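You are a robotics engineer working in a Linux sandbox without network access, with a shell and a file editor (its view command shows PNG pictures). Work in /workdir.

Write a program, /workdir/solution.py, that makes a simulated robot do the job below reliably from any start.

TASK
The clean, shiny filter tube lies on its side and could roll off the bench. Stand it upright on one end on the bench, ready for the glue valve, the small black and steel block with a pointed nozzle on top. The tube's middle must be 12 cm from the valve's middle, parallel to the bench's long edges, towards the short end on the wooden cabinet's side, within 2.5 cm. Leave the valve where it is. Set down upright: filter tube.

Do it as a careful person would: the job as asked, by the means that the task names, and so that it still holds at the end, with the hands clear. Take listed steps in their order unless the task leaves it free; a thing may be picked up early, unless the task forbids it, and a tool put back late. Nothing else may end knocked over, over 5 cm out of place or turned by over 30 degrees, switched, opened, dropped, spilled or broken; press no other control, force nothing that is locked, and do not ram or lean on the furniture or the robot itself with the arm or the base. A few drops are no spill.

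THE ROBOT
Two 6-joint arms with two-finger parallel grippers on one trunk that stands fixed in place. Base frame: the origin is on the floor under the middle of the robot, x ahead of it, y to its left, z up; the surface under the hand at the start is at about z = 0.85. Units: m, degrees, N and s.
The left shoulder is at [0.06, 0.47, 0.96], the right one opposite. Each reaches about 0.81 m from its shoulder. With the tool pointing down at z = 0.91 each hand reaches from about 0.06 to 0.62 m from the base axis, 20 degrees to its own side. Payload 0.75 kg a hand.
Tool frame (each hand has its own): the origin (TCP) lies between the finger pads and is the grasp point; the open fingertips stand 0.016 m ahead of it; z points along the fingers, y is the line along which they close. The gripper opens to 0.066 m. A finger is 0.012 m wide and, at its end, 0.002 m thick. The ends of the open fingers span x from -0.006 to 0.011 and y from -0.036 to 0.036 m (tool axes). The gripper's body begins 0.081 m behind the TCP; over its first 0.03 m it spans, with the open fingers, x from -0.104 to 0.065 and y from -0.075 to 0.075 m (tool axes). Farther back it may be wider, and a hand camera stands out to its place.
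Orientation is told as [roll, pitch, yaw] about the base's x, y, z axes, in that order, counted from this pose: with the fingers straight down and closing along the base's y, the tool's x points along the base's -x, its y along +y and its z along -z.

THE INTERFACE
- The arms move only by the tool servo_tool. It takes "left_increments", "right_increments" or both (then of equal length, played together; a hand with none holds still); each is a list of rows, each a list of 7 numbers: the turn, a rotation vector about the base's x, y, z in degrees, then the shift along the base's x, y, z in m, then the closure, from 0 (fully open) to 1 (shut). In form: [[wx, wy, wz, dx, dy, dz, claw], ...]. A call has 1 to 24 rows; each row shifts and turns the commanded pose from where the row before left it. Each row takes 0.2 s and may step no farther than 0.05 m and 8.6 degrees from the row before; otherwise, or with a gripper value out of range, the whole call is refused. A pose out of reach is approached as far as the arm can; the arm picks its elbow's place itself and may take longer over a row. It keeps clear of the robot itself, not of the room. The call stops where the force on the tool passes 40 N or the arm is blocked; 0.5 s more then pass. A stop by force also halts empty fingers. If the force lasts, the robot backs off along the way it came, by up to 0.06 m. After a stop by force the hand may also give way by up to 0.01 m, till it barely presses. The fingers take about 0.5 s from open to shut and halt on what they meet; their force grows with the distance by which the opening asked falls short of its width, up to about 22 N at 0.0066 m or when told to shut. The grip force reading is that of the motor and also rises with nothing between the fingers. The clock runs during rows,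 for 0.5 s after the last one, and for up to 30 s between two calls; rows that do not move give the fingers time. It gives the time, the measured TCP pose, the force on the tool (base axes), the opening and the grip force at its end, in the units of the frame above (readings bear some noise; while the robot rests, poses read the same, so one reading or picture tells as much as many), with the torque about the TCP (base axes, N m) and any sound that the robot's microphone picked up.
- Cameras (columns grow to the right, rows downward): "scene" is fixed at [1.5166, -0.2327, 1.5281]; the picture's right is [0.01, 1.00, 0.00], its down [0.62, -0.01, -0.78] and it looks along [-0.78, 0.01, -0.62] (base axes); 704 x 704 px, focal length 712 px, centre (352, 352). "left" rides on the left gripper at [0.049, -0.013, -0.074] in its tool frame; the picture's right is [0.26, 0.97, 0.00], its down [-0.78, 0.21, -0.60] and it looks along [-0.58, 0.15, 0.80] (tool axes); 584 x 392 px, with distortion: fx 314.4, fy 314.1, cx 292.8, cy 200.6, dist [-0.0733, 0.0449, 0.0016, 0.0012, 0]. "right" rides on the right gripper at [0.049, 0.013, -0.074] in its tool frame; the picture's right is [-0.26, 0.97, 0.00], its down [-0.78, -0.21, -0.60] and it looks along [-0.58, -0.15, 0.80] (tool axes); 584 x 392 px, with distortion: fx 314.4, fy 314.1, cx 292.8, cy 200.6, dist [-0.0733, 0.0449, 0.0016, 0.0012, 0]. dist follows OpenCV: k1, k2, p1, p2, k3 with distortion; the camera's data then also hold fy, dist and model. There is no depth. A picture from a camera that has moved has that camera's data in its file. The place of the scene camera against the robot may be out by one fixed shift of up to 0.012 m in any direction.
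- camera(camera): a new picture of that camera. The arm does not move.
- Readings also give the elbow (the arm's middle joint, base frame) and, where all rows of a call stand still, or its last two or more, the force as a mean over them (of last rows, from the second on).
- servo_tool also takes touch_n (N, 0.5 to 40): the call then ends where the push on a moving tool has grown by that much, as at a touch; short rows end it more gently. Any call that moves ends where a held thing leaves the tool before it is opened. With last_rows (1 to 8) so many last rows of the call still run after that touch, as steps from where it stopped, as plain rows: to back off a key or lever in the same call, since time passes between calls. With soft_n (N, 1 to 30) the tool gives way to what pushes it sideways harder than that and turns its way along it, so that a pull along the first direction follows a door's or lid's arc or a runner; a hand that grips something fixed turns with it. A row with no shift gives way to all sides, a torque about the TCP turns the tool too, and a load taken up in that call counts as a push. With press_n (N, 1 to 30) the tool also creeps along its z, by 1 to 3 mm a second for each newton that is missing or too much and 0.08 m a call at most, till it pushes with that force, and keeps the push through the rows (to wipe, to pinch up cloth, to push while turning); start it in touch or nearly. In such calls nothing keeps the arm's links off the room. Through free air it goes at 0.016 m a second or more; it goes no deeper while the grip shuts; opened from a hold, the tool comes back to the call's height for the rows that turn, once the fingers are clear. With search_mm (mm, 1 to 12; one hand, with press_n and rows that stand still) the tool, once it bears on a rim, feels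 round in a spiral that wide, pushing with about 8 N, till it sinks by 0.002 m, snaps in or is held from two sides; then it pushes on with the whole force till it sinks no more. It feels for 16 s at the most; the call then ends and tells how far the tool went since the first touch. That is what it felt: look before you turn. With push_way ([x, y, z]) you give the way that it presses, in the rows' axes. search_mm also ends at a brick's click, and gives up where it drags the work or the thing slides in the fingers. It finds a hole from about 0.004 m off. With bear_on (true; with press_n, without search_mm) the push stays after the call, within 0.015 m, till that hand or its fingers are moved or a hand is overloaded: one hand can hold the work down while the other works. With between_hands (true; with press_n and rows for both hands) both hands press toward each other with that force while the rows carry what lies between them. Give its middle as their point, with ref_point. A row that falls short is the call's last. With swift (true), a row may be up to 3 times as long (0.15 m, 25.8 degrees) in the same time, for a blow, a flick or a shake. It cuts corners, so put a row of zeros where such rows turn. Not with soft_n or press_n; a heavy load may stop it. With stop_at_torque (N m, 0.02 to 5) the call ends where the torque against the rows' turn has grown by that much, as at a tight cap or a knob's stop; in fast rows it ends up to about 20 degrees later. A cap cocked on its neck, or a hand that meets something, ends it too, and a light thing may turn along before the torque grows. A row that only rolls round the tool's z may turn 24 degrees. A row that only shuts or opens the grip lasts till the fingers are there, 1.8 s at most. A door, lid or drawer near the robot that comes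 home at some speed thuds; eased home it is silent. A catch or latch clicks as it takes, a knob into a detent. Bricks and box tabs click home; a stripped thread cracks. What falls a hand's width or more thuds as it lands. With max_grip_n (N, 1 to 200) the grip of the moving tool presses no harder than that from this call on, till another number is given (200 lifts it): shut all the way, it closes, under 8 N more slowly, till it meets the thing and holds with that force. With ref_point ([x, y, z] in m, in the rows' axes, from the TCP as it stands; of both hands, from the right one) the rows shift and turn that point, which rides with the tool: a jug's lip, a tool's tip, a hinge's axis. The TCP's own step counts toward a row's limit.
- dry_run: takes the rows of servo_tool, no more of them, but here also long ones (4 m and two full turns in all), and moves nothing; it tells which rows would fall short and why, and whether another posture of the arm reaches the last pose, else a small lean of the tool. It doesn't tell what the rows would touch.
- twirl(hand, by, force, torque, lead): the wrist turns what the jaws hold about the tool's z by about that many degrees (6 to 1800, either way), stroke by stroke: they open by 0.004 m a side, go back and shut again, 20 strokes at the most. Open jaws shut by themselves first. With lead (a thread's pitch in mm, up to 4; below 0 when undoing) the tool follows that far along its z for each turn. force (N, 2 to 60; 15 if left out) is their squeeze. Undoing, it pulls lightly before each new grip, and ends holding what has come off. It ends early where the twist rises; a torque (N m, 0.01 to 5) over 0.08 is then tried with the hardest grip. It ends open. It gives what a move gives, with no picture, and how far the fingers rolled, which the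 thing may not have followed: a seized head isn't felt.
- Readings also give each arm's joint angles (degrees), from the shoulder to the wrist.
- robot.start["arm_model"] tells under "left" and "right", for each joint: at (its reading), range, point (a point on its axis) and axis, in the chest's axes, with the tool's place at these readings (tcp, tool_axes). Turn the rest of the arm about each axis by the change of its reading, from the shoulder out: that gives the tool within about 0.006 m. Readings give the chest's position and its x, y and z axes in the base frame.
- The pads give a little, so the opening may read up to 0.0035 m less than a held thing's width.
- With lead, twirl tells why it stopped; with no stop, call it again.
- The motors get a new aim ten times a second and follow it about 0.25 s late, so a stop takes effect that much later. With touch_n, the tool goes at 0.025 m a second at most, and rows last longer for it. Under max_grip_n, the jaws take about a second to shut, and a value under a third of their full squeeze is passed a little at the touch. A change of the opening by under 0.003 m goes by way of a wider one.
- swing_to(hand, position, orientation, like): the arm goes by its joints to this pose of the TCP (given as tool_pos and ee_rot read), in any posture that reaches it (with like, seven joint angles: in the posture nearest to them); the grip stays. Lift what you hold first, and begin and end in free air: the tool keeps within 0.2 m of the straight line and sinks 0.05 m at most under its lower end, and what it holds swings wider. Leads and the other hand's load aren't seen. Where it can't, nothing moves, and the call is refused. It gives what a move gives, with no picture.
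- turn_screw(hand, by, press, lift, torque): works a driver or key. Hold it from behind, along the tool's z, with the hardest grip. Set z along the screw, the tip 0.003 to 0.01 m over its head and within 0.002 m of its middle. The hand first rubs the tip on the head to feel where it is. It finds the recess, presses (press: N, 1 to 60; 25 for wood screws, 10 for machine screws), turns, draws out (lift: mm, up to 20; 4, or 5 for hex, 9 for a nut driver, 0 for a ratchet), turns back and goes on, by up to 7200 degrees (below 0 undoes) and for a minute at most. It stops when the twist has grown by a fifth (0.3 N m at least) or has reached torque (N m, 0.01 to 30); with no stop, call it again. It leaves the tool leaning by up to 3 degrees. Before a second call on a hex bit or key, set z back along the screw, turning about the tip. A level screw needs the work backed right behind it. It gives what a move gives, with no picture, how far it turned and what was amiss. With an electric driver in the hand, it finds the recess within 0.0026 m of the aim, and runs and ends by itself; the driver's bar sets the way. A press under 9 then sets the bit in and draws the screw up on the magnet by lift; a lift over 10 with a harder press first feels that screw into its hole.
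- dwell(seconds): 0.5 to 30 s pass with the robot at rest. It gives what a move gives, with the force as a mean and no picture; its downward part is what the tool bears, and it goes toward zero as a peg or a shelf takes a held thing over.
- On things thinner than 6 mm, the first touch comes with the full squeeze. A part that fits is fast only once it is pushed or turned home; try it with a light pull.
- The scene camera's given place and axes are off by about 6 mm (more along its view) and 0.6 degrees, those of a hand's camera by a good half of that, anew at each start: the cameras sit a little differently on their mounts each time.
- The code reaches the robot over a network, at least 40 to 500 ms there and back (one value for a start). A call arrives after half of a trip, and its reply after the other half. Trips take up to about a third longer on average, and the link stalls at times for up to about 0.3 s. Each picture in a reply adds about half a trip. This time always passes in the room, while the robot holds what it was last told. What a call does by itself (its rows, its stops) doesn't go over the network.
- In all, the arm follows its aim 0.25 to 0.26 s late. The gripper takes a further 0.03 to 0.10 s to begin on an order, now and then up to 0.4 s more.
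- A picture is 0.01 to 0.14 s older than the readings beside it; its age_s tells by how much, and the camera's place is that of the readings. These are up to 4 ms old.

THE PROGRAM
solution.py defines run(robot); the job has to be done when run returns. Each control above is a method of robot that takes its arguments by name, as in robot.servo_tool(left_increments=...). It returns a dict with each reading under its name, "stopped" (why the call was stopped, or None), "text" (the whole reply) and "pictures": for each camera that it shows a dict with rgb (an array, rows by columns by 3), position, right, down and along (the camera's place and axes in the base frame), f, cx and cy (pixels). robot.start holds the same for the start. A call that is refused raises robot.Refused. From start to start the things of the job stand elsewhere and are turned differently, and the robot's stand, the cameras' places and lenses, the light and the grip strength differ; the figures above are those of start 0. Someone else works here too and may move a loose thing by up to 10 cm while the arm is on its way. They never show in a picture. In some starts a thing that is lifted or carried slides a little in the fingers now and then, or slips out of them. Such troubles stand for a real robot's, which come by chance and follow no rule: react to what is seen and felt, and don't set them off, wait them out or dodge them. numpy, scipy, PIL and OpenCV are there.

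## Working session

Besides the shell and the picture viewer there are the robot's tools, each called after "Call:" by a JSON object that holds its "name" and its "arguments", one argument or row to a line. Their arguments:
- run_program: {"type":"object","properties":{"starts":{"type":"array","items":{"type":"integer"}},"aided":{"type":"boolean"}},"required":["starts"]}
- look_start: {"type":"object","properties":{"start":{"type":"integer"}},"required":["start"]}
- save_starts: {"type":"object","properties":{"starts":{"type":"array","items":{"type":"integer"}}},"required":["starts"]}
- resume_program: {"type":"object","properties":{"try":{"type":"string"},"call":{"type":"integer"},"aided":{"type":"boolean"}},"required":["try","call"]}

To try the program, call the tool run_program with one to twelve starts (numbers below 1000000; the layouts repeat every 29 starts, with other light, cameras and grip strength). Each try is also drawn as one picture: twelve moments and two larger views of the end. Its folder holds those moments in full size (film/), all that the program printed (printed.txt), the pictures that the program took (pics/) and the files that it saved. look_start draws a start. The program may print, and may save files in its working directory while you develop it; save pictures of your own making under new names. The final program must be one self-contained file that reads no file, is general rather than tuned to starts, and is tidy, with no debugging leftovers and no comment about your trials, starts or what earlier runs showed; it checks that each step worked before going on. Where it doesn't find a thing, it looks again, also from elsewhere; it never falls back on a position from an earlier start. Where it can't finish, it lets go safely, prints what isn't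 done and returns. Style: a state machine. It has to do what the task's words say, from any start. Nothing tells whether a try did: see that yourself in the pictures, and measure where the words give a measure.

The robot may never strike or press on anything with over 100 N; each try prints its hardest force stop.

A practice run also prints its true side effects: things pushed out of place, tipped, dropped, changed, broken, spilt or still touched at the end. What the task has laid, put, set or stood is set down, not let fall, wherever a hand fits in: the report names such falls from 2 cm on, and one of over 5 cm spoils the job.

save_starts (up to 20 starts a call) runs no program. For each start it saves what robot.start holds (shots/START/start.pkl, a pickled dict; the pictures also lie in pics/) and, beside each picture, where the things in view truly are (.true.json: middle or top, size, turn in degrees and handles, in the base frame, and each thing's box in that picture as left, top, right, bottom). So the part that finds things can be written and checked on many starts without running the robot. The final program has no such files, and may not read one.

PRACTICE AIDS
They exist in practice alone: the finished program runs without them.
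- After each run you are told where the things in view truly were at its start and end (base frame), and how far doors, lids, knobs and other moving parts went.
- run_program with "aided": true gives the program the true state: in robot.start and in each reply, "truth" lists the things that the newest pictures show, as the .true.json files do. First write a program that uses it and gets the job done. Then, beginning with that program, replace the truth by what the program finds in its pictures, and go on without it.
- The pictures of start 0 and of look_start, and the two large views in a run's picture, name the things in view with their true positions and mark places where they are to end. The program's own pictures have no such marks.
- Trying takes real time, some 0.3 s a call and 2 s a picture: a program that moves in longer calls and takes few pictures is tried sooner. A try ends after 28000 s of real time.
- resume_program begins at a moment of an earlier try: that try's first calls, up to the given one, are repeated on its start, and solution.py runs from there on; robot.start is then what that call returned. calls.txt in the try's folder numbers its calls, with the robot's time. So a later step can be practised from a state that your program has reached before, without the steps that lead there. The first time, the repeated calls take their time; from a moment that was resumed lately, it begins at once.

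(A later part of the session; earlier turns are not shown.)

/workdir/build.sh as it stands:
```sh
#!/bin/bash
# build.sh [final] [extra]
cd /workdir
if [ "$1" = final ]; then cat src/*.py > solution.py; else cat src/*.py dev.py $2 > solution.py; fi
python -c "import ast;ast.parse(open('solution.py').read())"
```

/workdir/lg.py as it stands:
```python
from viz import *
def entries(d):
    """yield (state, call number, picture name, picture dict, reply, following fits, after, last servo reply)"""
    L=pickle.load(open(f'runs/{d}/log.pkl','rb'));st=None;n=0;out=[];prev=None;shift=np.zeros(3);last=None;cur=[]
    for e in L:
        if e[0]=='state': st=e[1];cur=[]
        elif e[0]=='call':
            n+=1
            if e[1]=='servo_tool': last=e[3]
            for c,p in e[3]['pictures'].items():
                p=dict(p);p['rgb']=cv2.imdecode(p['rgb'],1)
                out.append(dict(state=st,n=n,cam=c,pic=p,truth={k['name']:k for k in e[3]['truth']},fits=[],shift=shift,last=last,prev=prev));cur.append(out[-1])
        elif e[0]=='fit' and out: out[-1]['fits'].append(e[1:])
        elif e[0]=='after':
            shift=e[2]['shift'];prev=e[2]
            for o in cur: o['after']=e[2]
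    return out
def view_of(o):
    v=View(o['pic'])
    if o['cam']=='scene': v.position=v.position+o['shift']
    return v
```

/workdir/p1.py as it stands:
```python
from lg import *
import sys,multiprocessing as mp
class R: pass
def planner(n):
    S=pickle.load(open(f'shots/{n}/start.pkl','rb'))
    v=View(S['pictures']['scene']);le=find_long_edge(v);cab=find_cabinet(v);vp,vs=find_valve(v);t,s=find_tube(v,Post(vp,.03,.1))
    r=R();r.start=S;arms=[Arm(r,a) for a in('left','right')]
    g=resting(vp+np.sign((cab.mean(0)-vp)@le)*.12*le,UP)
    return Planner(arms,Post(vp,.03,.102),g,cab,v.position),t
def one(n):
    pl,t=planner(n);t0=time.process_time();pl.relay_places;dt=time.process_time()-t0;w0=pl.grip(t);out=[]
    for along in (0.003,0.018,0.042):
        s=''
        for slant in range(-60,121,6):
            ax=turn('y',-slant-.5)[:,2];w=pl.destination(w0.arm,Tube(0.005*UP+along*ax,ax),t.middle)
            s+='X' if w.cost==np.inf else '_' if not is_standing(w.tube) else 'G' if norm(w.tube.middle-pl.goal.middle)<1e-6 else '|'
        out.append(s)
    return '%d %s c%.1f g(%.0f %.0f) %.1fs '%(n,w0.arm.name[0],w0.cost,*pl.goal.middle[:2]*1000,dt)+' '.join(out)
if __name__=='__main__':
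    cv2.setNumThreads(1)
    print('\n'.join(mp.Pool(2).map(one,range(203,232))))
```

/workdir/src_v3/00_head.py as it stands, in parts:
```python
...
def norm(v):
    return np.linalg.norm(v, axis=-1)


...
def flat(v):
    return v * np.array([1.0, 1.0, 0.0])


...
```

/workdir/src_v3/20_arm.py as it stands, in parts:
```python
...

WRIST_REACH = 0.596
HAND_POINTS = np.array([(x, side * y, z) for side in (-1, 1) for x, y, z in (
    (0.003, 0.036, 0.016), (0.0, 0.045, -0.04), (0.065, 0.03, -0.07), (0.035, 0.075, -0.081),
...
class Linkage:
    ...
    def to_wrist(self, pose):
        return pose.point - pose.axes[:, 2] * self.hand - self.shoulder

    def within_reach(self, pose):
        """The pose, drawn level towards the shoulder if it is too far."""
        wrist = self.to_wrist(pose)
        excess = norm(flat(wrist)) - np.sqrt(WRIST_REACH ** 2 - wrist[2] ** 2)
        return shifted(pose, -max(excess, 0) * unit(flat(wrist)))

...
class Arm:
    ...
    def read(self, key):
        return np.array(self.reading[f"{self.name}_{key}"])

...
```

```bash
cd /workdir; cat dev.py tw_far.py show.py; ls runs | tail -12; python show.py 022_start219 -v | cut -c1-260 | head -150
```

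```text
# ---- practice-only logging
import pickle, time as _time
_run = run
def run(robot):
    log = []
    class Spy:
        start = robot.start
        Refused = robot.Refused
        def __getattr__(s, name):
            def call(**kw):
                r = getattr(robot, name)(**kw)
                keep = {k: v for k, v in r.items() if k not in ('text', 'truth', 'pictures')}
                t = r.get('truth', [])
                t = t.get('things', []) if isinstance(t, dict) else t
                keep['truth'] = [k for k in t if k['name'] in ('filter screen', 'glue valve')]
                keep['pictures'] = {c: {**p, 'rgb': cv2.imencode('.png', p['rgb'])[1]} for c, p in r.get('pictures', {}).items()}
                log.append(('call', name, kw, keep))
                return r
            return call
    job = Job(Spy())
    trace = []
    def wrap(name):
        f = getattr(job, name)
        def g():
            trace.append(name[:4]); t0 = _time.process_time()
            log.append(('state', name))
            try:
                return f()
            except Exception as e:
                trace.append('!' + str(e)[:90]); log.append(('mishap', str(e)))
                raise
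            finally:
                w = job.way
                log.append(('after', name, dict(cpu=_time.process_time() - t0, shift=job.shift.copy(), tube=job.tube and tuple(job.tube), valve=job.valve and job.valve.place,
                    way=w and (w.cost, w.arm.name, tuple(w.hold), tuple(w.tube), w.approach))))
        setattr(job, name, g)
    for s in State:
        if s is not State.END: wrap(s.name.lower())
    def spy(name):
        f = globals()[name]
        def g(*a):
            r = f(*a); log.append(('fit', name, tuple(r[0]) if isinstance(r[0], Tube) else r[0], r[1])); return r
        globals()[name] = g
    for n in ('find_tube', 'find_valve', 'fit_near_hand', 'fit_on_foot', 'fit_in_fingers'): spy(n)
    if 'TWEAK' in globals(): TWEAK(job)
    if hasattr(job, 'held_look'): wrap('held_look')
    try:
        job.run()
    finally:
        print(' '.join(trace))
        pickle.dump(log, open('log.pkl', 'wb'))


def TWEAK(job):
    # first lay the tube somewhere hard to reach, where only the fallback grips get at it
    rnd = np.random.default_rng(int(job.robot.start['left_tool_pos'][0] * 1e5))
    dest, done = Planner.destination, []
    def carry_far(self, arm, hold, start):
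        if done:
            return dest(self, arm, hold, start)
        for _ in range(3000):
            a = rnd.uniform(0, 360)
            tube = resting(self.goal.middle + rnd.uniform(0.03, 0.12) * heading(a), heading(rnd.uniform(0, 180)))
            way = cheapest(self.best_way(arm, hold, tube, t) for t in (20, -20, 30, -30))
            if way.cost < 9 and all(self.best_way(b, slanted_hold(s), tube).cost == np.inf for b in self.arms for s in (45, 52, 60, 70, 80, 90)):
                return way
        print('no far place'); return dest(self, arm, hold, start)
    carry = job.carry
    def g():
        if done: return carry()
        Planner.destination = carry_far
        try:
            r = carry()
        finally:
            Planner.destination = dest
        done.append(1)
        return r
    job.carry = g
import sys,pickle,glob,numpy as np
np.set_printoptions(precision=3,suppress=True,linewidth=220)
def mm(v): return '(%s)'%' '.join('%.0f'%(1000*x) for x in v)
def tb(t):
    if t is None: return None
    m,a=t
    return mm(m-[0,0,.85])+(' lean%.0f'%np.degrees(np.arccos(min(1,abs(a[2])))) if abs(a[2])>.7 else ' yaw%.0f tilt%.0f'%((np.degrees(np.arctan2(a[1],a[0]))+90)%180-90,np.degrees(np.arcsin(a[2]*np.sign(a[0])))))
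def truth(r):
    T={k['name']:k for k in r.get('truth',[])}
    f=T.get('filter screen')
    return '' if not f else 'T'+mm(np.array(f['centre'])-[0,0,.85])+' y%.0f t%s'%((f['yaw']+180)%180-90,f.get('tilt'))
def show(d,verbose):
    L=pickle.load(open(glob.glob(f'runs/{d}/log.pkl')[0],'rb'));last={};line=[];n=0
    for e in L:
        if e[0]=='state': line=[e[1].upper()];steps=[]
        elif e[0]=='call':
            n+=1
            _,name,kw,r=e
            if name=='servo_tool':
                h='left' if 'left_increments' in kw else 'right';rows=np.array(kw[h+'_increments']);last=r;lh=h
                p=np.array(r[h+'_tool_pos'])-[0,0,.85]
                if len(rows)==1 and abs(rows[0,5]+.004)<1e-9: 
                    steps.append('%.1f/%.0f'%(p[2]*1000,r[h+'_wrist_force'][2]))
                elif verbose: line.append('\n    #%d t%.1f %s n%d d%s c%.1f -> %s w%.1f F%s %s'%(n,r['t'],h[0],len(rows),mm(rows[:,3:6].sum(0)),rows[-1,6],mm(p),r[h+'_gripper_width']*1000,np.round(r[h+'_wrist_force']),truth(r)))
                if r['stopped']: line.append('STOP '+r['stopped'])
                line+= ['KEY '+k for k in r if 'reach' in k]
            elif r['truth']: line.append(truth(r))
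        elif e[0]=='fit' and e[1]=='fit_in_fingers': line.append('H(s%.0f a%.0f p%.0f %.2f)'%(np.degrees(np.arctan2(-e[2][1][0],e[2][1][2])),e[2][0]@e[2][1]*1000,e[2][0]@np.cross([0,1,0],e[2][1])*1000,e[3]))
        elif e[0]=='fit': line.append('%s %s %.2f;'%(e[1][-5:],tb(e[2]) if isinstance(e[2],tuple) else None if e[2] is None else mm(e[2][:2]),e[3]))
        elif e[0]=='mishap': line.append('!!'+e[1])
        elif e[0]=='after':
            a=e[2]
            if e[1] in('plan','carry') and a['way']:
                c,arm,hold,tube,app=a['way'];line.append('%s c%.1f th%.0f %s az%.0f'%(arm,c,np.degrees(np.arccos(hold[1][2])),tb(tube),np.degrees(np.arctan2(app[1],app[0]))))
            if e[1] in('approach','inspect'): line.append('shift'+mm(a['shift'][:2]))
            if steps: line.append(' '.join(steps))
            if last and e[1] in('grip','carry','set_down','release'): line.append('| #%d t%.0f p%s w%.1f %s'%(n,last['t'],mm(np.array(last[lh+'_tool_pos'])-[0,0,.85]),last[lh+'_gripper_width']*1000,truth(last)))
            print(' ',*line)
if __name__=='__main__':
    for d in sys.argv[1:]:
        if d=='-v': continue
        for f in sorted(glob.glob(f'runs/{d}')):
            print(f);show(f[5:],'-v' in sys.argv)
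021_start219
021_start220
021_start226
021_start230
022_start205
022_start206
022_start208
022_start210
022_start219
022_start220
022_start226
022_start227
runs/022_start219
  SURVEY T(443 120 14) y0 t90 valve (598 -116) 0.85; _tube (451 134 14) yaw0 tilt0 0.90;
  PLAN 
    #2 t4.2 r n14 d(-48 -298 -22) c0.0 -> (232 -370 226) w66.4 F[9. 7. 8.] T(443 120 14) y0 t90 left c1.0 th52 (451 134 14) yaw0 tilt0 az0
  APPROACH 
    #3 t6.9 l n11 d(37 -29 -107) c0.0 -> (352 134 82) w66.0 F[ 1. -3.  5.] T(443 120 14) y0 t90 T(443 120 14) y0 t90 _hand (447 113 5) yaw0 tilt2 0.90; T(443 120 14) y0 t90 valve (598 -117) 0.85; _tube (451 135 14) yaw-0 tilt0 0.89; shift(-4 -21)
  PLAN left c1.5 th60 (447 113 5) yaw0 tilt0 az0
  APPROACH 
    #6 t9.7 l n4 d(5 -21 -3) c0.0 -> (353 116 77) w66.0 F[-9. 14. -2.] T(443 120 14) y0 t90 T(443 120 14) y0 t90 _hand (448 113 5) yaw-1 tilt2 0.88; T(443 120 14) y0 t90 valve (594 -139) 0.86; _tube (447 113 14) yaw0 tilt0 0.89; shift(-3 -21)
  ALIGN 
    #9 t11.9 l n2 d(39 -3 -26) c0.0 -> (391 114 51) w66.0 F[-10.  13.   2.] T(443 120 14) y0 t90 T(443 120 14) y0 t90 _hand (445 115 9) yaw-1 tilt2 0.92;
  GRIP 
    #11 t13.3 l n2 d(33 1 -21) c0.0 -> (425 115 28) w66.0 F[-10.  12.   2.] T(443 120 14) y0 t90 
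    #18 t18.6 l n1 d(0 0 16) c0.0 -> (428 112 18) w66.1 F[-2.  2. -1.] T(443 120 14) y0 t90 
    #19 t20.3 l n2 d(0 0 0) c1.0 -> (426 112 18) w27.2 F[ 4. -8.  2.] T(443 115 14) y2 t90 25.6/4 23.5/6 20.6/5 17.9/7 17.9/11 17.6/17 | #19 t20 p(426 112 18) w27.2 T(443 115 14) y2 t90
  CARRY 
    #20 t21.1 l n1 d(0 0 26) c1.0 -> (424 117 27) w27.2 F[-2.  2. -9.] T(441 120 23) y2 t89 
    #21 t21.8 l n1 d(2 -5 17) c1.0 -> (428 111 43) w27.2 F[ -1.   2. -10.] T(445 114 39) y2 t90 T(445 114 39) y2 t90 H(s62 a16 p6 0.69) 
    #23 t25.5 l n13 d(199 -73 -3) c1.0 -> (627 36 52) w27.2 F[-26.  21.  -1.] T(641 35 44) y11 t88 T(641 35 44) y11 t88 H(s60 a12 p6 0.80) left c3.7 th60 (648 37 14) yaw5 tilt0 az-85 | #24 t26 p(627 36 52) w27.2 T(641 35 44) y11 t88
  SET_DOWN 
    #35 t34.5 l n1 d(0 0 18) c1.0 -> (629 34 28) w27.2 F[-9.  8. -1.] T(642 33 20) y10 t88 52.9/4 49.2/5 42.9/6 39.9/6 38.7/5 35.9/5 29.5/5 28.0/4 28.0/6 28.1/11 | #35 t34 p(629 34 28) w27.2 T(642 33 20) y10 t88
  RELEASE 
    #36 t35.6 l n2 d(0 0 0) c0.5 -> (628 34 31) w36.8 F[-7.  6. -0.] T(644 25 14) y9 t90 
    #37 t36.8 l n2 d(0 0 0) c0.0 -> (626 29 38) w65.0 F[-6.  2.  2.] T(644 25 14) y9 t90 
    #38 t37.6 l n1 d(0 0 25) c0.0 -> (625 35 42) w65.3 F[-16.  12.  -4.] T(644 25 14) y9 t90 
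    #39 t38.3 l n1 d(1 -6 20) c0.0 -> (630 31 61) w65.3 F[-14.  12.  -6.] T(644 25 14) y9 t90 
    #40 t39.7 l n4 d(-77 28 50) c0.0 -> (556 57 110) w65.3 F[ 19. -16.   1.] T(644 25 14) y9 t90 
    #41 t45.0 l n24 d(-292 292 111) c0.0 -> (266 347 249) w65.3 F[10. -5.  6.] T(644 25 14) y9 t90 
    #42 t46.2 l n3 d(-31 20 -1) c0.0 -> (236 367 249) w65.3 F[ 8. -7.  7.] T(644 25 14) y9 t90 | #42 t46 p(236 367 249) w65.3 T(644 25 14) y9 t90
  SURVEY T(644 25 14) y9 t90 valve (595 -139) 0.86; _tube (652 15 14) yaw9 tilt0 0.80;
  PLAN right c18.7 th45 (652 15 14) yaw9 tilt0 az99
  APPROACH 
    #44 t52.3 r n24 d(282 264 -102) c0.0 -> (513 -112 117) w66.4 F[-13. -13.  -3.] T(644 25 14) y9 t90 
    #45 t54.2 r n7 d(14 89 -58) c0.0 -> (529 -23 60) w66.4 F[ -8. -12.   3.] T(644 25 14) y9 t90 T(644 25 14) y9 t90 _hand (662 7 -2) yaw3 tilt-1 0.67; T(644 25 14) y9 t90 valve (594 -138) 0.84; _tube (652 15 14) yaw9 tilt0 0.81; shift(8 -30)
  ALIGN 
    #48 t56.5 r n2 d(48 17 -29) c0.0 -> (574 -3 30) w66.4 F[-18. -21.   1.] T(644 25 14) y9 t90 T(644 25 14) y9 t90 _hand (657 9 1) yaw5 tilt-3 0.64;
  GRIP 
    #50 t58.0 r n2 d(42 8 -7) c0.0 -> (615 7 20) w66.4 F[0. 1. 3.] T(644 25 14) y9 t90 
    #51 t59.1 r n2 d(0 0 0) c0.3 -> (615 7 20) w42.7 F[-1.  0.  2.] T(644 25 14) y9 t90 
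    #60 t65.9 r n1 d(0 0 18) c0.3 -> (618 9 15) w42.8 F[-18. -20.   4.] T(644 25 14) y9 t90 
    #61 t67.1 r n2 d(0 0 0) c1.0 -> (618 9 14) w27.4 F[ 9. 10.  5.] T(644 28 14) y10 t90 20.5/5 14.6/4 14.6/7 14.7/8 14.2/11 14.1/12 14.3/12 14.3/14 | #61 t67 p(618 9 14) w27.4 T(644 28 14) y10 t90
  CARRY 
    #62 t68.1 r n2 d(-9 -9 55) c1.0 -> (608 -2 36) w27.5 F[25. 27. -5.] T(635 16 36) y9 t89 
    #63 t69.1 r n2 d(2 2 32) c1.0 -> (608 -2 53) w27.5 F[-8. -9.  1.] T(635 16 53) y9 t90 STOP stopped in row 2 (right hand): the force on the tool passed its limit at 40 N (the readings are from after the stop); the commanded pose is now the measured one !!th
  RECOVER
  CARRY 
    #64 t70.0 r n1 d(-2 -2 17) c1.0 -> (606 -4 55) w27.5 F[-15. -15.  -5.] T(633 13 55) y9 t89 
    #65 t71.2 r n1 d(1 1 14) c1.0 -> (605 -4 56) w27.5 F[-8. -7. -3.] T(633 14 56) y9 t89 STOP stopped in row 1 (right hand): the force on the tool passed its limit at 40 N (the readings are from after the stop); the commanded pose is now the measured one !!th
  RECOVER
  CARRY 
    #66 t72.0 r n1 d(-2 -2 11) c1.0 -> (603 -5 52) w27.5 F[23. 23. -3.] T(631 12 51) y9 t88 
    #67 t72.9 r n1 d(0 -0 16) c1.0 -> (602 -6 57) w27.5 F[ 2.  3. -8.] T(630 11 56) y10 t88 
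    #68 t74.0 r n1 d(2 0 11) c1.0 -> (604 -5 71) w27.5 F[3. 4. 0.] T(632 12 71) y9 t89 STOP stopped in row 1 (right hand): the force on the tool passed its limit at 40 N (the readings are from after the stop); the commanded pose is now the measured one !!the r
  RECOVER
  CARRY T(632 12 71) y9 t89 H(s42 a39 p8 0.61) 
    #70 t77.2 r n12 d(-0 -6 15) c1.0 -> (602 -11 61) w27.5 F[-21. -23.  -3.] T(625 19 57) y45 t82 STOP stopped in row 11 (right hand): the force on the tool passed its limit at 40 N (the readings are from after the stop); the commanded pose is now the measured
  RECOVER
  CARRY 
    #71 t78.0 r n1 d(-1 -1 11) c1.0 -> (603 -12 70) w27.5 F[-20. -21.  -4.] T(625 17 66) y44 t82 T(625 17 66) y44 t82 H(s40 a40 p8 0.60) 
    #73 t81.2 r n12 d(-0 -5 16) c1.0 -> (601 -12 59) w27.5 F[12. 11.  3.] T(613 21 46) y-74 t64 STOP stopped in row 11 (right hand): the force on the tool passed its limit at 40 N (the readings are from after the stop); the commanded pose is now the measured o
  RECOVER
  CARRY 
    #74 t82.0 r n1 d(-2 -2 18) c1.0 -> (598 -16 55) w27.5 F[16. 16. -6.] T(610 18 41) y-73 t63 
    #75 t82.7 r n1 d(1 1 22) c1.0 -> (600 -13 85) w27.5 F[-10. -11.  -6.] T(612 20 72) y-74 t64 T(612 20 73) y-74 t64 H(s37 a40 p8 0.67) 
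    #77 t84.4 r n12 d(1 -8 30) c1.0 -> (599 -14 75) w27.5 F[-4. -4. -1.] T(610 20 60) y-64 t61 STOP stopped in row 3 (right hand): the force on the tool passed its limit at 40 N (the readings are from after the stop); the commanded pose is now the measured one
  RECOVER
  CARRY T(610 20 60) y-64 t61 H(s37 a40 p10 0.66) 
    #79 t87.9 r n12 d(2 -8 43) c1.0 -> (600 -19 99) w27.5 F[-8. -8. -8.] T(602 3 73) y6 t25 T(602 3 73) y6 t25 H(s42 a38 p8 0.69) 
    #81 t89.8 r n10 d(1 -9 21) c1.0 -> (601 -23 119) w27.5 F[-20. -20.  -7.] T(604 -3 93) y17 t18 STOP stopped in row 4 (right hand): the force on the tool passed its limit at 40 N (the readings are from after the stop); the commanded pose is now the measured 
  RECOVER
  CARRY T(604 -3 95) y17 t18 H(s42 a36 p9 0.67) 
    #83 t92.3 r n7 d(-0 -5 2) c1.0 -> (602 -26 106) w27.5 F[-23. -23.  -5.] T(606 -15 78) y36 t4 STOP stopped in row 7 (right hand): the force on the tool passed its limit at 40 N (the readings are from after the stop); the commanded pose is now the measured o
  RECOVER
  CARRY 
    #84 t93.1 r n1 d(-0 -0 19) c1.0 -> (601 -27 127) w27.5 F[-24. -23.  -6.] T(605 -16 99) y35 t4 T(605 -16 100) y35 t4 H(s43 a38 p8 0.70) 
    #86 t94.6 r n2 d(-0 -1 -6) c1.0 -> (602 -27 95) w27.5 F[29. 27.  0.] T(606 -17 68) y39 t7 
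    #87 t95.3 r n1 d(-1 -0 25) c1.0 -> (601 -27 113) w27.5 F[-0. -2. -8.] T(606 -16 87) y39 t8 T(606 -16 87) y39 t8 H(s43 a38 p8 0.71) right c1.9 th45 (604 -26 57) lean0 az19 | #88 t95 p(601 -27 113) w27.5 T(606 -16 87) y39 t8
  SET_DOWN 
    #106 t109.5 r n1 d(0 0 18) c1.0 -> (600 -28 85) w27.8 F[-12. -12.  -6.] T(604 -15 58) y38 t7 114.6/-4 111.5/1 107.0/1 105.9/2 103.2/1 99.4/2 96.6/1 91.9/-0 91.4/1 88.1/0 87.1/2 84.7/2 84.6/4 84.4/5 84.4/6 84.3/8 84.2/9 | #106 t110 p(600 -28 85) w27.8 T(604
  INSPECT T(604 -15 58) y38 t7 H(s45 a38 p9 0.83) T(604 -15 58) y38 t7 valve (605 -146) 0.83; _foot (619 -31 58) lean2 0.48; shift(-2 -24)
  CARRY 
    #109 t111.5 r n2 d(0 -0 35) c1.0 -> (601 -27 120) w27.8 F[-15. -15.  -7.] T(606 -15 93) y38 t7 T(606 -15 93) y38 t7 H(s45 a38 p9 0.79) 
    #111 t113.1 r n3 d(-15 4 -3) c1.0 -> (590 -22 105) w27.8 F[27. 26.  1.] T(593 -11 78) y38 t6 
    #112 t113.9 r n1 d(-3 -1 12) c1.0 -> (588 -22 115) w27.8 F[25. 26.  1.] T(592 -10 89) y37 t5 T(592 -10 89) y37 t6 H(s45 a37 p9 0.80) right c1.3 th45 (595 -19 57) lean0 az20 | #113 t114 p(588 -22 115) w27.8 T(592 -10 89) y37 t5
  SET_DOWN 
    #130 t127.3 r n1 d(0 0 18) c1.0 -> (583 -25 84) w27.8 F[-13. -14.  -5.] T(586 -10 58) y37 t5 112.3/1 110.9/1 105.0/1 99.9/-0 96.3/0 96.1/1 93.0/1 89.2/0 88.0/1 87.5/0 84.4/3 84.3/4 84.2/4 84.1/6 83.8/8 83.6/9 | #130 t127 p(583 -25 84) w27.8 T(586 -10 58) y
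  INSPECT T(586 -10 58) y37 t5 H(s48 a37 p10 0.90) T(586 -10 58) y37 t4 valve (595 -140) 0.84; _foot (591 -20 57) lean1 0.55; shift(-2 -24)
  RELEASE 
    #133 t129.9 r n2 d(0 0 0) c0.5 -> (584 -24 85) w36.6 F[ 3.  3. -0.] T(588 -11 57) y37 t2 
    #134 t131.1 r n2 d(0 0 0) c0.0 -> (583 -23 85) w65.6 F[-4. -4. -2.] T(589 -13 57) y37 t0 
    #135 t131.8 r n1 d(0 0 25) c0.0 -> (582 -23 99) w65.6 F[-7. -8. -8.] T(589 -13 57) y37 t0 
    #136 t133.2 r n4 d(-48 -19 85) c0.0 -> (543 -38 187) w65.6 F[17. 19.  3.] T(589 -13 57) y37 t0 
    #137 t138.6 r n24 d(-238 -291 45) c0.0 -> (302 -329 257) w65.6 F[9. 8. 7.] T(589 -13 57) y37 t0 
    #138 t140.3 r n6 d(-71 -40 -11) c0.0 -> (230 -370 247) w65.6 F[10.  7.  6.] T(589 -13 57) y37 t0 
    #139 t141.1 r n1 d(4 -0 0) c0.0 -> (232 -372 248) w65.6 F[8. 6. 9.] T(589 -13 57) y37 t0 | #139 t141 p(232 -372 248) w65.6 T(589 -13 57) y37 t0
  SURVEY T(589 -13 57) y37 t0 valve (596 -142) 0.85; _tube (597 -26 57) lean0 0.68;
```

```bash
cd /workdir; python show.py 022_start210 -v | cut -c1-200 | grep -n -B3 -A1 STOP; echo; python show.py 022_start227 -v | cut -c1-230 | sed -n 14,75p
```

```text
44-    #65 t92.4 l n1 d(-0 -0 23) c1.0 -> (655 175 29) w27.8 F[-11.   9.  -6.] T(665 180 20) y35 t89 
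45-    #66 t93.5 l n1 d(1 -1 17) c1.0 -> (655 173 34) w27.8 F[-2.  2. -9.] T(665 178 25) y35 t89 
46-    #67 t94.8 l n1 d(1 0 13) c1.0 -> (658 173 50) w27.8 F[10. -6. -7.] T(668 178 41) y34 t90 T(668 178 41) y34 t90 H(s47 a14 p8 0.73) 
47:    #69 t101.7 l n23 d(-32 -70 55) c1.0 -> (629 108 104) w27.8 F[-14.   9.  -5.] T(634 106 92) y-29 t26 STOP stopped in row 23 (left hand): the force on the tool passed its limit at 40 N (the readings
48-  RECOVER
49-  CARRY T(633 107 81) y-29 t26 H(s47 a25 p10 0.80) 
50:    #71 t104.3 l n6 d(-3 -20 -3) c1.0 -> (623 99 88) w27.7 F[-27.  19.  -5.] T(628 96 76) y-31 t19 STOP stopped in row 3 (left hand): the force on the tool passed its limit at 40 N (the readings are f
51-  RECOVER

    #19 t24.2 l n1 d(0 0 15) c0.0 -> (441 174 19) w65.9 F[ 1. -0. -3.] T(443 170 14) y0 t90 
    #20 t25.8 l n2 d(0 0 0) c1.0 -> (441 178 19) w27.4 F[ 2. -1.  0.] T(443 174 15) y1 t90 31.8/4 29.1/4 26.1/4 23.0/5 19.7/6 19.5/12 19.6/16 | #20 t26 p(441 178 19) w27.4 T(443 174 15) y1 t90
  CARRY 
    #21 t26.8 l n1 d(0 0 25) c1.0 -> (439 180 31) w27.4 F[ 0.  0. -9.] T(440 176 27) y1 t89 
    #22 t27.7 l n1 d(3 -2 13) c1.0 -> (442 177 44) w27.4 F[ 0.  1. -9.] T(443 173 41) y1 t90 T(443 173 41) y1 t90 H(s49 a11 p5 0.58) 
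    #24 t31.7 l n12 d(33 -81 10) c1.0 -> (474 94 68) w27.4 F[-11.  11.  -0.] T(477 89 65) y-30 t84 T(477 88 65) y-30 t84 H(s52 a11 p2 0.73) 
    #26 t35.9 l n12 d(32 -84 65) c1.0 -> (508 9 130) w27.4 F[-17.  16.  -5.] T(510 2 128) y-66 t86 T(510 2 129) y-66 t86 H(s54 a11 p-1 0.63) 
    #28 t40.2 l n14 d(23 -64 -90) c1.0 -> (530 -57 44) w27.4 F[ 2. -3.  5.] T(531 -63 43) y81 t108 T(531 -63 42) y81 t108 H(s71 a10 p7 0.45) !!the tube slid in the fingers left c7.2 th71 (531 -76 14) yaw84 tilt0 az-6 | #29 t40 p(5
  RECOVER
  CARRY 
    #30 t42.6 l n4 d(0 -0 95) c1.0 -> (532 -56 102) w27.4 F[ 0. -1. -8.] T(531 -63 101) y81 t106 
    #31 t43.8 l n2 d(-2 -0 37) c1.0 -> (533 -58 138) w27.4 F[-0. -1. -7.] T(533 -64 138) y81 t108 T(533 -64 139) y81 t108 H(s70 a10 p5 0.53) 
    #33 t46.8 l n7 d(-1 42 -96) c1.0 -> (528 -13 60) w27.4 F[ 14. -16.   1.] T(528 -19 58) y72 t92 
    #34 t47.8 l n1 d(4 -3 0) c1.0 -> (534 -14 75) w27.4 F[-19.  19.  -3.] T(533 -20 73) y72 t91 T(534 -20 73) y73 t91 H(s70 a9 p6 0.51) left c1.4 th71 (532 -26 14) yaw70 tilt0 az-20 | #35 t48 p(534 -14 75) w27.4 T(533 -20 73) y72 
  SET_DOWN 
    #53 t65.6 l n1 d(0 0 18) c1.0 -> (534 -15 22) w27.4 F[-8.  8.  0.] T(533 -22 20) y72 t91 72.0/1 72.1/5 67.1/4 63.1/6 60.2/6 56.5/5 52.4/5 48.3/6 44.5/6 39.9/5 35.8/5 31.8/5 26.4/4 23.8/5 21.5/6 21.7/9 21.5/10 | #53 t66 p(534 -
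  RELEASE 
    #54 t67.4 l n2 d(0 0 0) c0.5 -> (535 -15 25) w36.3 F[ 6. -8.  3.] T(536 -23 14) y72 t90 
    #55 t69.2 l n2 d(0 0 0) c0.0 -> (539 -15 32) w65.1 F[ 9. -8.  4.] T(536 -23 14) y72 t90 
    #56 t70.2 l n1 d(0 0 25) c0.0 -> (532 -12 32) w66.0 F[-7.  7. -6.] T(536 -23 14) y72 t90 
    #57 t71.2 l n1 d(6 -2 25) c0.0 -> (536 -17 47) w66.0 F[-0. -1. -7.] T(536 -23 14) y72 t90 
    #58 t72.8 l n4 d(-21 69 68) c0.0 -> (521 48 126) w66.0 F[ 14. -14.  -1.] T(536 -23 14) y72 t90 
    #59 t77.1 l n18 d(-288 322 95) c0.0 -> (234 370 246) w66.0 F[ 8. -4.  5.] T(536 -23 14) y72 t90 | #59 t77 p(234 370 246) w66.0 T(536 -23 14) y72 t90
  SURVEY T(536 -23 14) y72 t90 valve (565 -121) 0.70; _tube (565 3 14) yaw71 tilt0 0.56;
  PLAN left c12.1 th52 (565 3 14) yaw71 tilt0 az-19
  APPROACH 
    #61 t83.7 l n24 d(337 -264 -175) c0.0 -> (565 109 67) w66.0 F[-11.   5.   3.] T(536 -23 14) y72 t90 T(536 -23 14) y72 t90 _hand (531 -34 13) yaw70 tilt-1 0.76; T(536 -23 14) y72 t90 valve (565 -121) 0.70; _tube (565 3 14) yaw7
  PLAN left c11.8 th52 (531 -34 13) yaw70 tilt-0 az-20
  APPROACH 
    #64 t86.6 l n1 d(-0 -0 16) c0.0 -> (564 109 69) w66.0 F[-10.   3.  -4.] T(536 -23 14) y72 t90 
    #65 t87.5 l n1 d(0 -0 14) c0.0 -> (565 109 72) w66.0 F[-2.  0. -8.] T(536 -23 14) y72 t90 
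    #66 t88.4 l n1 d(-0 -0 11) c0.0 -> (566 109 81) w66.0 F[ 4. -2. -6.] T(536 -23 14) y72 t90 
    #67 t89.8 l n3 d(-27 -41 -11) c0.0 -> (541 69 82) w66.0 F[16. -9. -0.] T(536 -23 14) y72 t90 T(536 -23 14) y72 t90 _hand (534 -38 11) yaw70 tilt-1 0.77; T(536 -23 14) y72 t90 valve (531 -158) 0.70; _tube (531 -35 14) yaw71 til
  ALIGN 
    #70 t92.7 l n2 d(-3 -44 -36) c0.0 -> (536 27 60) w66.0 F[-16.  12.   2.] T(536 -23 14) y72 t90 T(536 -23 14) y72 t90 _hand (535 -35 13) yaw69 tilt-1 0.78;
  GRIP 
    #72 t94.7 l n2 d(4 -41 -26) c0.0 -> (542 -15 32) w66.0 F[-21.  16.   0.] T(536 -23 14) y72 t90 
    #73 t96.1 l n2 d(0 0 0) c0.3 -> (542 -15 31) w42.7 F[-19.  15.   1.] T(555 -30 14) y71 t90 
    #81 t103.8 l n1 d(0 0 18) c0.3 -> (544 -17 26) w42.2 F[-6.  4.  2.] T(548 -28 15) y71 t90 
    #82 t105.1 l n2 d(0 0 0) c1.0 -> (543 -16 25) w27.6 F[-14.  11.   1.] T(545 -26 15) y71 t90 30.3/4 29.1/5 27.7/7 26.9/7 26.1/10 26.1/12 25.7/16 | #82 t105 p(543 -16 25) w27.6 T(545 -26 15) y71 t90
  CARRY 
    #83 t106.3 l n2 d(0 0 31) c1.0 -> (541 -14 34) w27.6 F[-10.   7.  -4.] T(543 -25 24) y72 t89 
    #84 t107.3 l n1 d(2 -2 22) c1.0 -> (543 -16 47) w27.6 F[ 18. -11.  -4.] T(545 -26 37) y72 t90 T(545 -26 37) y72 t90 H(s51 a14 p11 0.69) 
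    #86 t111.3 l n12 d(-5 -7 56) c1.0 -> (540 -25 104) w27.6 F[ 24. -25.   2.] T(547 -34 95) y61 t25 T(547 -34 95) y61 t25 H(s51 a13 p12 0.72) 
    #88 t114.1 l n6 d(-10 -15 -4) c1.0 -> (531 -40 105) w27.6 F[ 15. -21.  -1.] T(539 -50 99) y48 t1 T(539 -50 99) y48 t1 H(s51 a13 p11 0.69) left c0.3 th52 (534 -42 57) lean0 az-27 | #89 t114 p(531 -40 105) w27.6 T(539 -50 99) y4
  SET_DOWN 
    #110 t135.0 l n1 d(0 0 18) c1.0 -> (530 -41 64) w27.6 F[ 1. -0.  0.] T(537 -51 58) y47 t3 103.8/0 100.8/-1 100.3/1 98.3/1 96.5/2 95.0/3 93.2/3 91.3/2 90.6/4 90.7/6 87.7/5 83.6/5 78.4/4 76.2/5 71.9/4 68.1/5 64.4/5 63.9/7 63.9/8
  INSPECT T(537 -51 58) y47 t3 H(s53 a13 p12 0.72) T(537 -51 58) y48 t3 valve (535 -162) 0.69; _foot (526 -89 57) lean1 0.72; shift(-2 -22)
  CARRY 
    #113 t138.0 l n3 d(0 -0 75) c1.0 -> (530 -40 109) w27.6 F[ 1. -1. -8.] T(538 -50 103) y48 t1 
    #114 t139.0 l n1 d(0 -1 29) c1.0 -> (531 -41 138) w27.6 F[ 1. -3. -6.] T(538 -51 133) y48 t3 T(538 -51 134) y48 t3 H(s52 a13 p12 0.67) 
    #116 t141.7 l n5 d(8 45 -46) c1.0 -> (539 4 120) w27.6 F[ 3. -3.  1.] T(547 -3 114) y62 t4 
    #117 t142.6 l n1 d(-1 -1 0) c1.0 -> (536 4 125) w27.6 F[-12.  18.  -1.] T(545 -4 118) y62 t2 T(544 -4 117) y62 t2 H(s52 a14 p12 0.72) left c0.2 th53 (550 1 57) lean0 az-14 | #118 t143 p(536 4 125) w27.6 T(545 -4 118) y62 t2
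  SET_DOWN 
    #138 t162.8 l n1 d(0 0 18) c1.0 -> (537 2 64) w27.6 F[-1.  3.  1.] T(545 -5 57) y62 t1 122.6/3 121.4/5 117.1/5 113.1/5 110.0/5 106.1/4 101.5/5 97.2/5 92.6/5 89.5/5 84.5/4 81.6/5 77.8/5 73.8/5 69.3/4 65.5/4 64.7/6 64.8/8 64.6/9
  INSPECT T(545 -5 57) y62 t1 H(s52 a13 p11 0.75) T(545 -5 57) y62 t1 valve (550 -122) 0.70; _foot (549 1 57) lean1 0.75; shift(-2 -22)
  RELEASE 
    #141 t165.8 l n2 d(0 0 0) c0.5 -> (537 3 64) w36.6 F[ 4. -4.  1.] T(545 -6 57) y62 t0 
    #142 t167.6 l n2 d(0 0 0) c0.0 -> (537 3 64) w65.6 F[ 2. -2.  0.] T(545 -6 57) y62 t0 
    #143 t168.6 l n1 d(0 0 25) c0.0 -> (535 6 65) w65.6 F[-0.  2. -8.] T(545 -6 57) y62 t0 
    #144 t169.5 l n1 d(2 -2 24) c0.0 -> (538 2 88) w65.6 F[ 1.  0. -8.] T(545 -6 57) y62 t0 
    #145 t171.0 l n4 d(-61 16 68) c0.0 -> (481 13 168) w65.6 F[ 12. -16.  -1.] T(545 -6 57) y62 t0 
```

```bash
cd /workdir; cat p2.py; cat sumup.py; cat b7.py
```

```text
from p1 import *
def hold(slant,off):
    ax=turn('y',-slant)[:,2];return Tube(GRIP_DEPTH*UP+off*ax,ax)
def feas(pl,way):
    pose=hand_pose(way);poses=(pose,backed_off(pose,FAR_LOOK))
    if way.arm.linkage.strain(poses)==np.inf: return False
    hand=body_points(pose);points=np.concatenate([hand,body_points(poses[1])])
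    gap=np.hypot(np.maximum(norm(flat(points-pl.valve.place))-pl.valve.radius,0),np.maximum(points[:,2]-BENCH_Z-pl.valve.height,0)).min()
    return gap>=.008 and hand[np.abs(HAND_POINTS[:,2])>.05,2].min()-BENCH_Z>=.012
def one(n):
    pl,t=planner(n);rnd=np.random.default_rng(n);res=[]
    for k in range(40):
        a=rnd.uniform(0,360);r=rnd.uniform(0,0.05)
        if sys.argv[1]=='goal': tube=resting(pl.goal.middle+0.065*heading(a)+r*heading(a+rnd.choice([-90,90])),heading(a+rnd.normal()*20))
        else: tube=resting(t.middle+rnd.uniform(.04,.1)*heading(a),heading(rnd.uniform(-60,60)))
        ends=tube.middle+np.linspace(-.057,.057,7)[:,None]*tube.axis
        if norm(flat(ends-pl.valve.place)).min()<0.036: continue
        side=np.cross(tube.axis,UP)
        f=lambda S,O,T:any(feas(pl,Way(0,arm,hold(s,o),Tube(tube.middle,e*tube.axis),-UP+np.tan(np.radians(t))*side)) for arm in pl.arms for s in S for o in O for e in(1,-1) for t in T)
        S=STANDING_SLANTS+STEEP_SLANTS
        res.append([f(S,[.018],[0]),f(S,[.018,.04],[0]),f(S,[.018],[0,-20,20]),f(S,[.018,.04],[0,-20,20]),f(S,[.018,.04],[0,-15,15,-30,30]),f(S,[-.02,.018,.04],[0,-15,15,-30,30])])
    return n,pl.goal.middle[:2].round(2),np.mean(res,0)
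if __name__=='__main__':
    cv2.setNumThreads(1)
    R=mp.Pool(2).map(one,range(203,232))
    print(np.mean([r[2] for r in R],0),np.min([r[2] for r in R],0))
from lg import *
import sys,os
for d in sorted(glob.glob('runs/'+sys.argv[1])):
    L=pickle.load(open(d+'/log.pkl','rb'));T=V=None;rel=[];fmax=0;gap=9;st=None
    for e in L:
        if e[0]=='state':
            st=e[1]
            if st=='release' and T and abs(T['tilt']-90)>45: rel.append(min(T['tilt'],180-T['tilt']))
        if e[0]=='call':
            t={k['name']:k for k in e[3]['truth']};T=t.get('filter screen',T);V=t.get('glue valve',V)
            if e[1]=='servo_tool':
                h='left' if 'left_increments' in e[2] else 'right';fmax=max(fmax,e[3][h+'_wrist_force'][2])
    m=(np.array(T['centre'])-V['centre']-[0,.12,0])*1000
    sc=[e[3] for e in L if e[0]=='fit' and e[1]=='fit_on_foot']
    print(d[5:],'miss %.0f'%norm(m[:2]),'tilt',T['tilt'],'release leans',rel,'Fz %.0f'%fmax,'foot',np.round(sc,2))
from lg import *
import sys,glob,os,multiprocessing as mp
class R: pass
def one(n):
    S=pickle.load(open(f'shots/{n}/start.pkl','rb'));T={}
    for f in glob.glob(f'shots/{n}/pics/*.true.json'):
        t=json.load(open(f));t=t['things'] if isinstance(t,dict) else t
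        T.update({k['name']:k for k in t})
    pic=S['pictures']['scene'];v=View(pic)
    le=find_long_edge(v);cab=find_cabinet(v);vp,vs=find_valve(v);t,s=find_tube(v,Post(vp,.03,.1) if vs>.65 else None)
    c=np.array(T['filter screen']['centre']) if 'filter screen' in T else np.full(3,np.nan);vc=np.array(T['glue valve']['centre']) if 'glue valve' in T else np.full(3,np.nan)
    cost=np.nan
    if cab is not None and vs>.65:
        r=R();r.start=S;arms=[Arm(r,a) for a in('left','right')]
        g=resting(vp+np.sign((cab.mean(0)-vp)@le)*.12*le,UP)
        cost=Planner(arms,Post(vp,.03,.102),g,cab,v.position).grip(t).cost
    return n,s,vs,norm(flat(t.middle-c))*1000,norm(flat(vp-vc))*1000,norm(flat(t.middle-c-vp+vc))*1000,bearing(le)-90,np.nan if cab is None else (cab.mean(0)-vp)@le,cost,bearing(vc-v.position),norm(vc-v.position)
if __name__=='__main__':
    cv2.setNumThreads(1)
    N=sorted(int(d[6:]) for d in glob.glob('shots/*') if int(d[6:])>=int(sys.argv[1]))
    A=np.array(mp.Pool().map(one,N))
    print('n tubescore valvescore tubeerr valveerr rel edge side cost bear dist')
    print(np.nanpercentile(A,[0,5,50,95,100],axis=0))
    for a in A:
        if np.isnan(a).any() or a[1]<.6 or a[2]<.72 or a[3]>40 or a[4]>40 or a[5]>14 or abs(a[6])>2 or a[7]<.2 or a[8]>7: print(np.round(a,2))
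```

```bash
cd /workdir; cp -r src src_v4; python - <<'E'
import re
p='src/20_arm.py';s=open(p).read()
s=s.replace("WRIST_REACH = 0.596\n","WRIST_REACH, EASY_REACH = 0.596, 0.58\n")
s=s.replace('''        """The pose, drawn level towards the shoulder if it is too far."""
        wrist = self.to_wrist(pose)
        excess = norm(flat(wrist)) - np.sqrt(WRIST_REACH ** 2 - wrist[2] ** 2)''','''        """The pose, drawn level towards the shoulder if near full stretch, where friction reads as a push."""
        wrist = self.to_wrist(pose)
        excess = norm(flat(wrist)) - np.sqrt(EASY_REACH ** 2 - wrist[2] ** 2)''')
open(p,'w').write(s)
E
diff -r src src_v4; ./build.sh dev tw_far.py
```

```text
diff -r src/20_arm.py src_v4/20_arm.py
9c9
< WRIST_REACH, EASY_REACH = 0.596, 0.58
---
> WRIST_REACH = 0.596
75c75
<         """The pose, drawn level towards the shoulder if near full stretch, where friction reads as a push."""
---
>         """The pose, drawn level towards the shoulder if it is too far."""
77c77
<         excess = norm(flat(wrist)) - np.sqrt(EASY_REACH ** 2 - wrist[2] ** 2)
---
>         excess = norm(flat(wrist)) - np.sqrt(WRIST_REACH ** 2 - wrist[2] ** 2)
```

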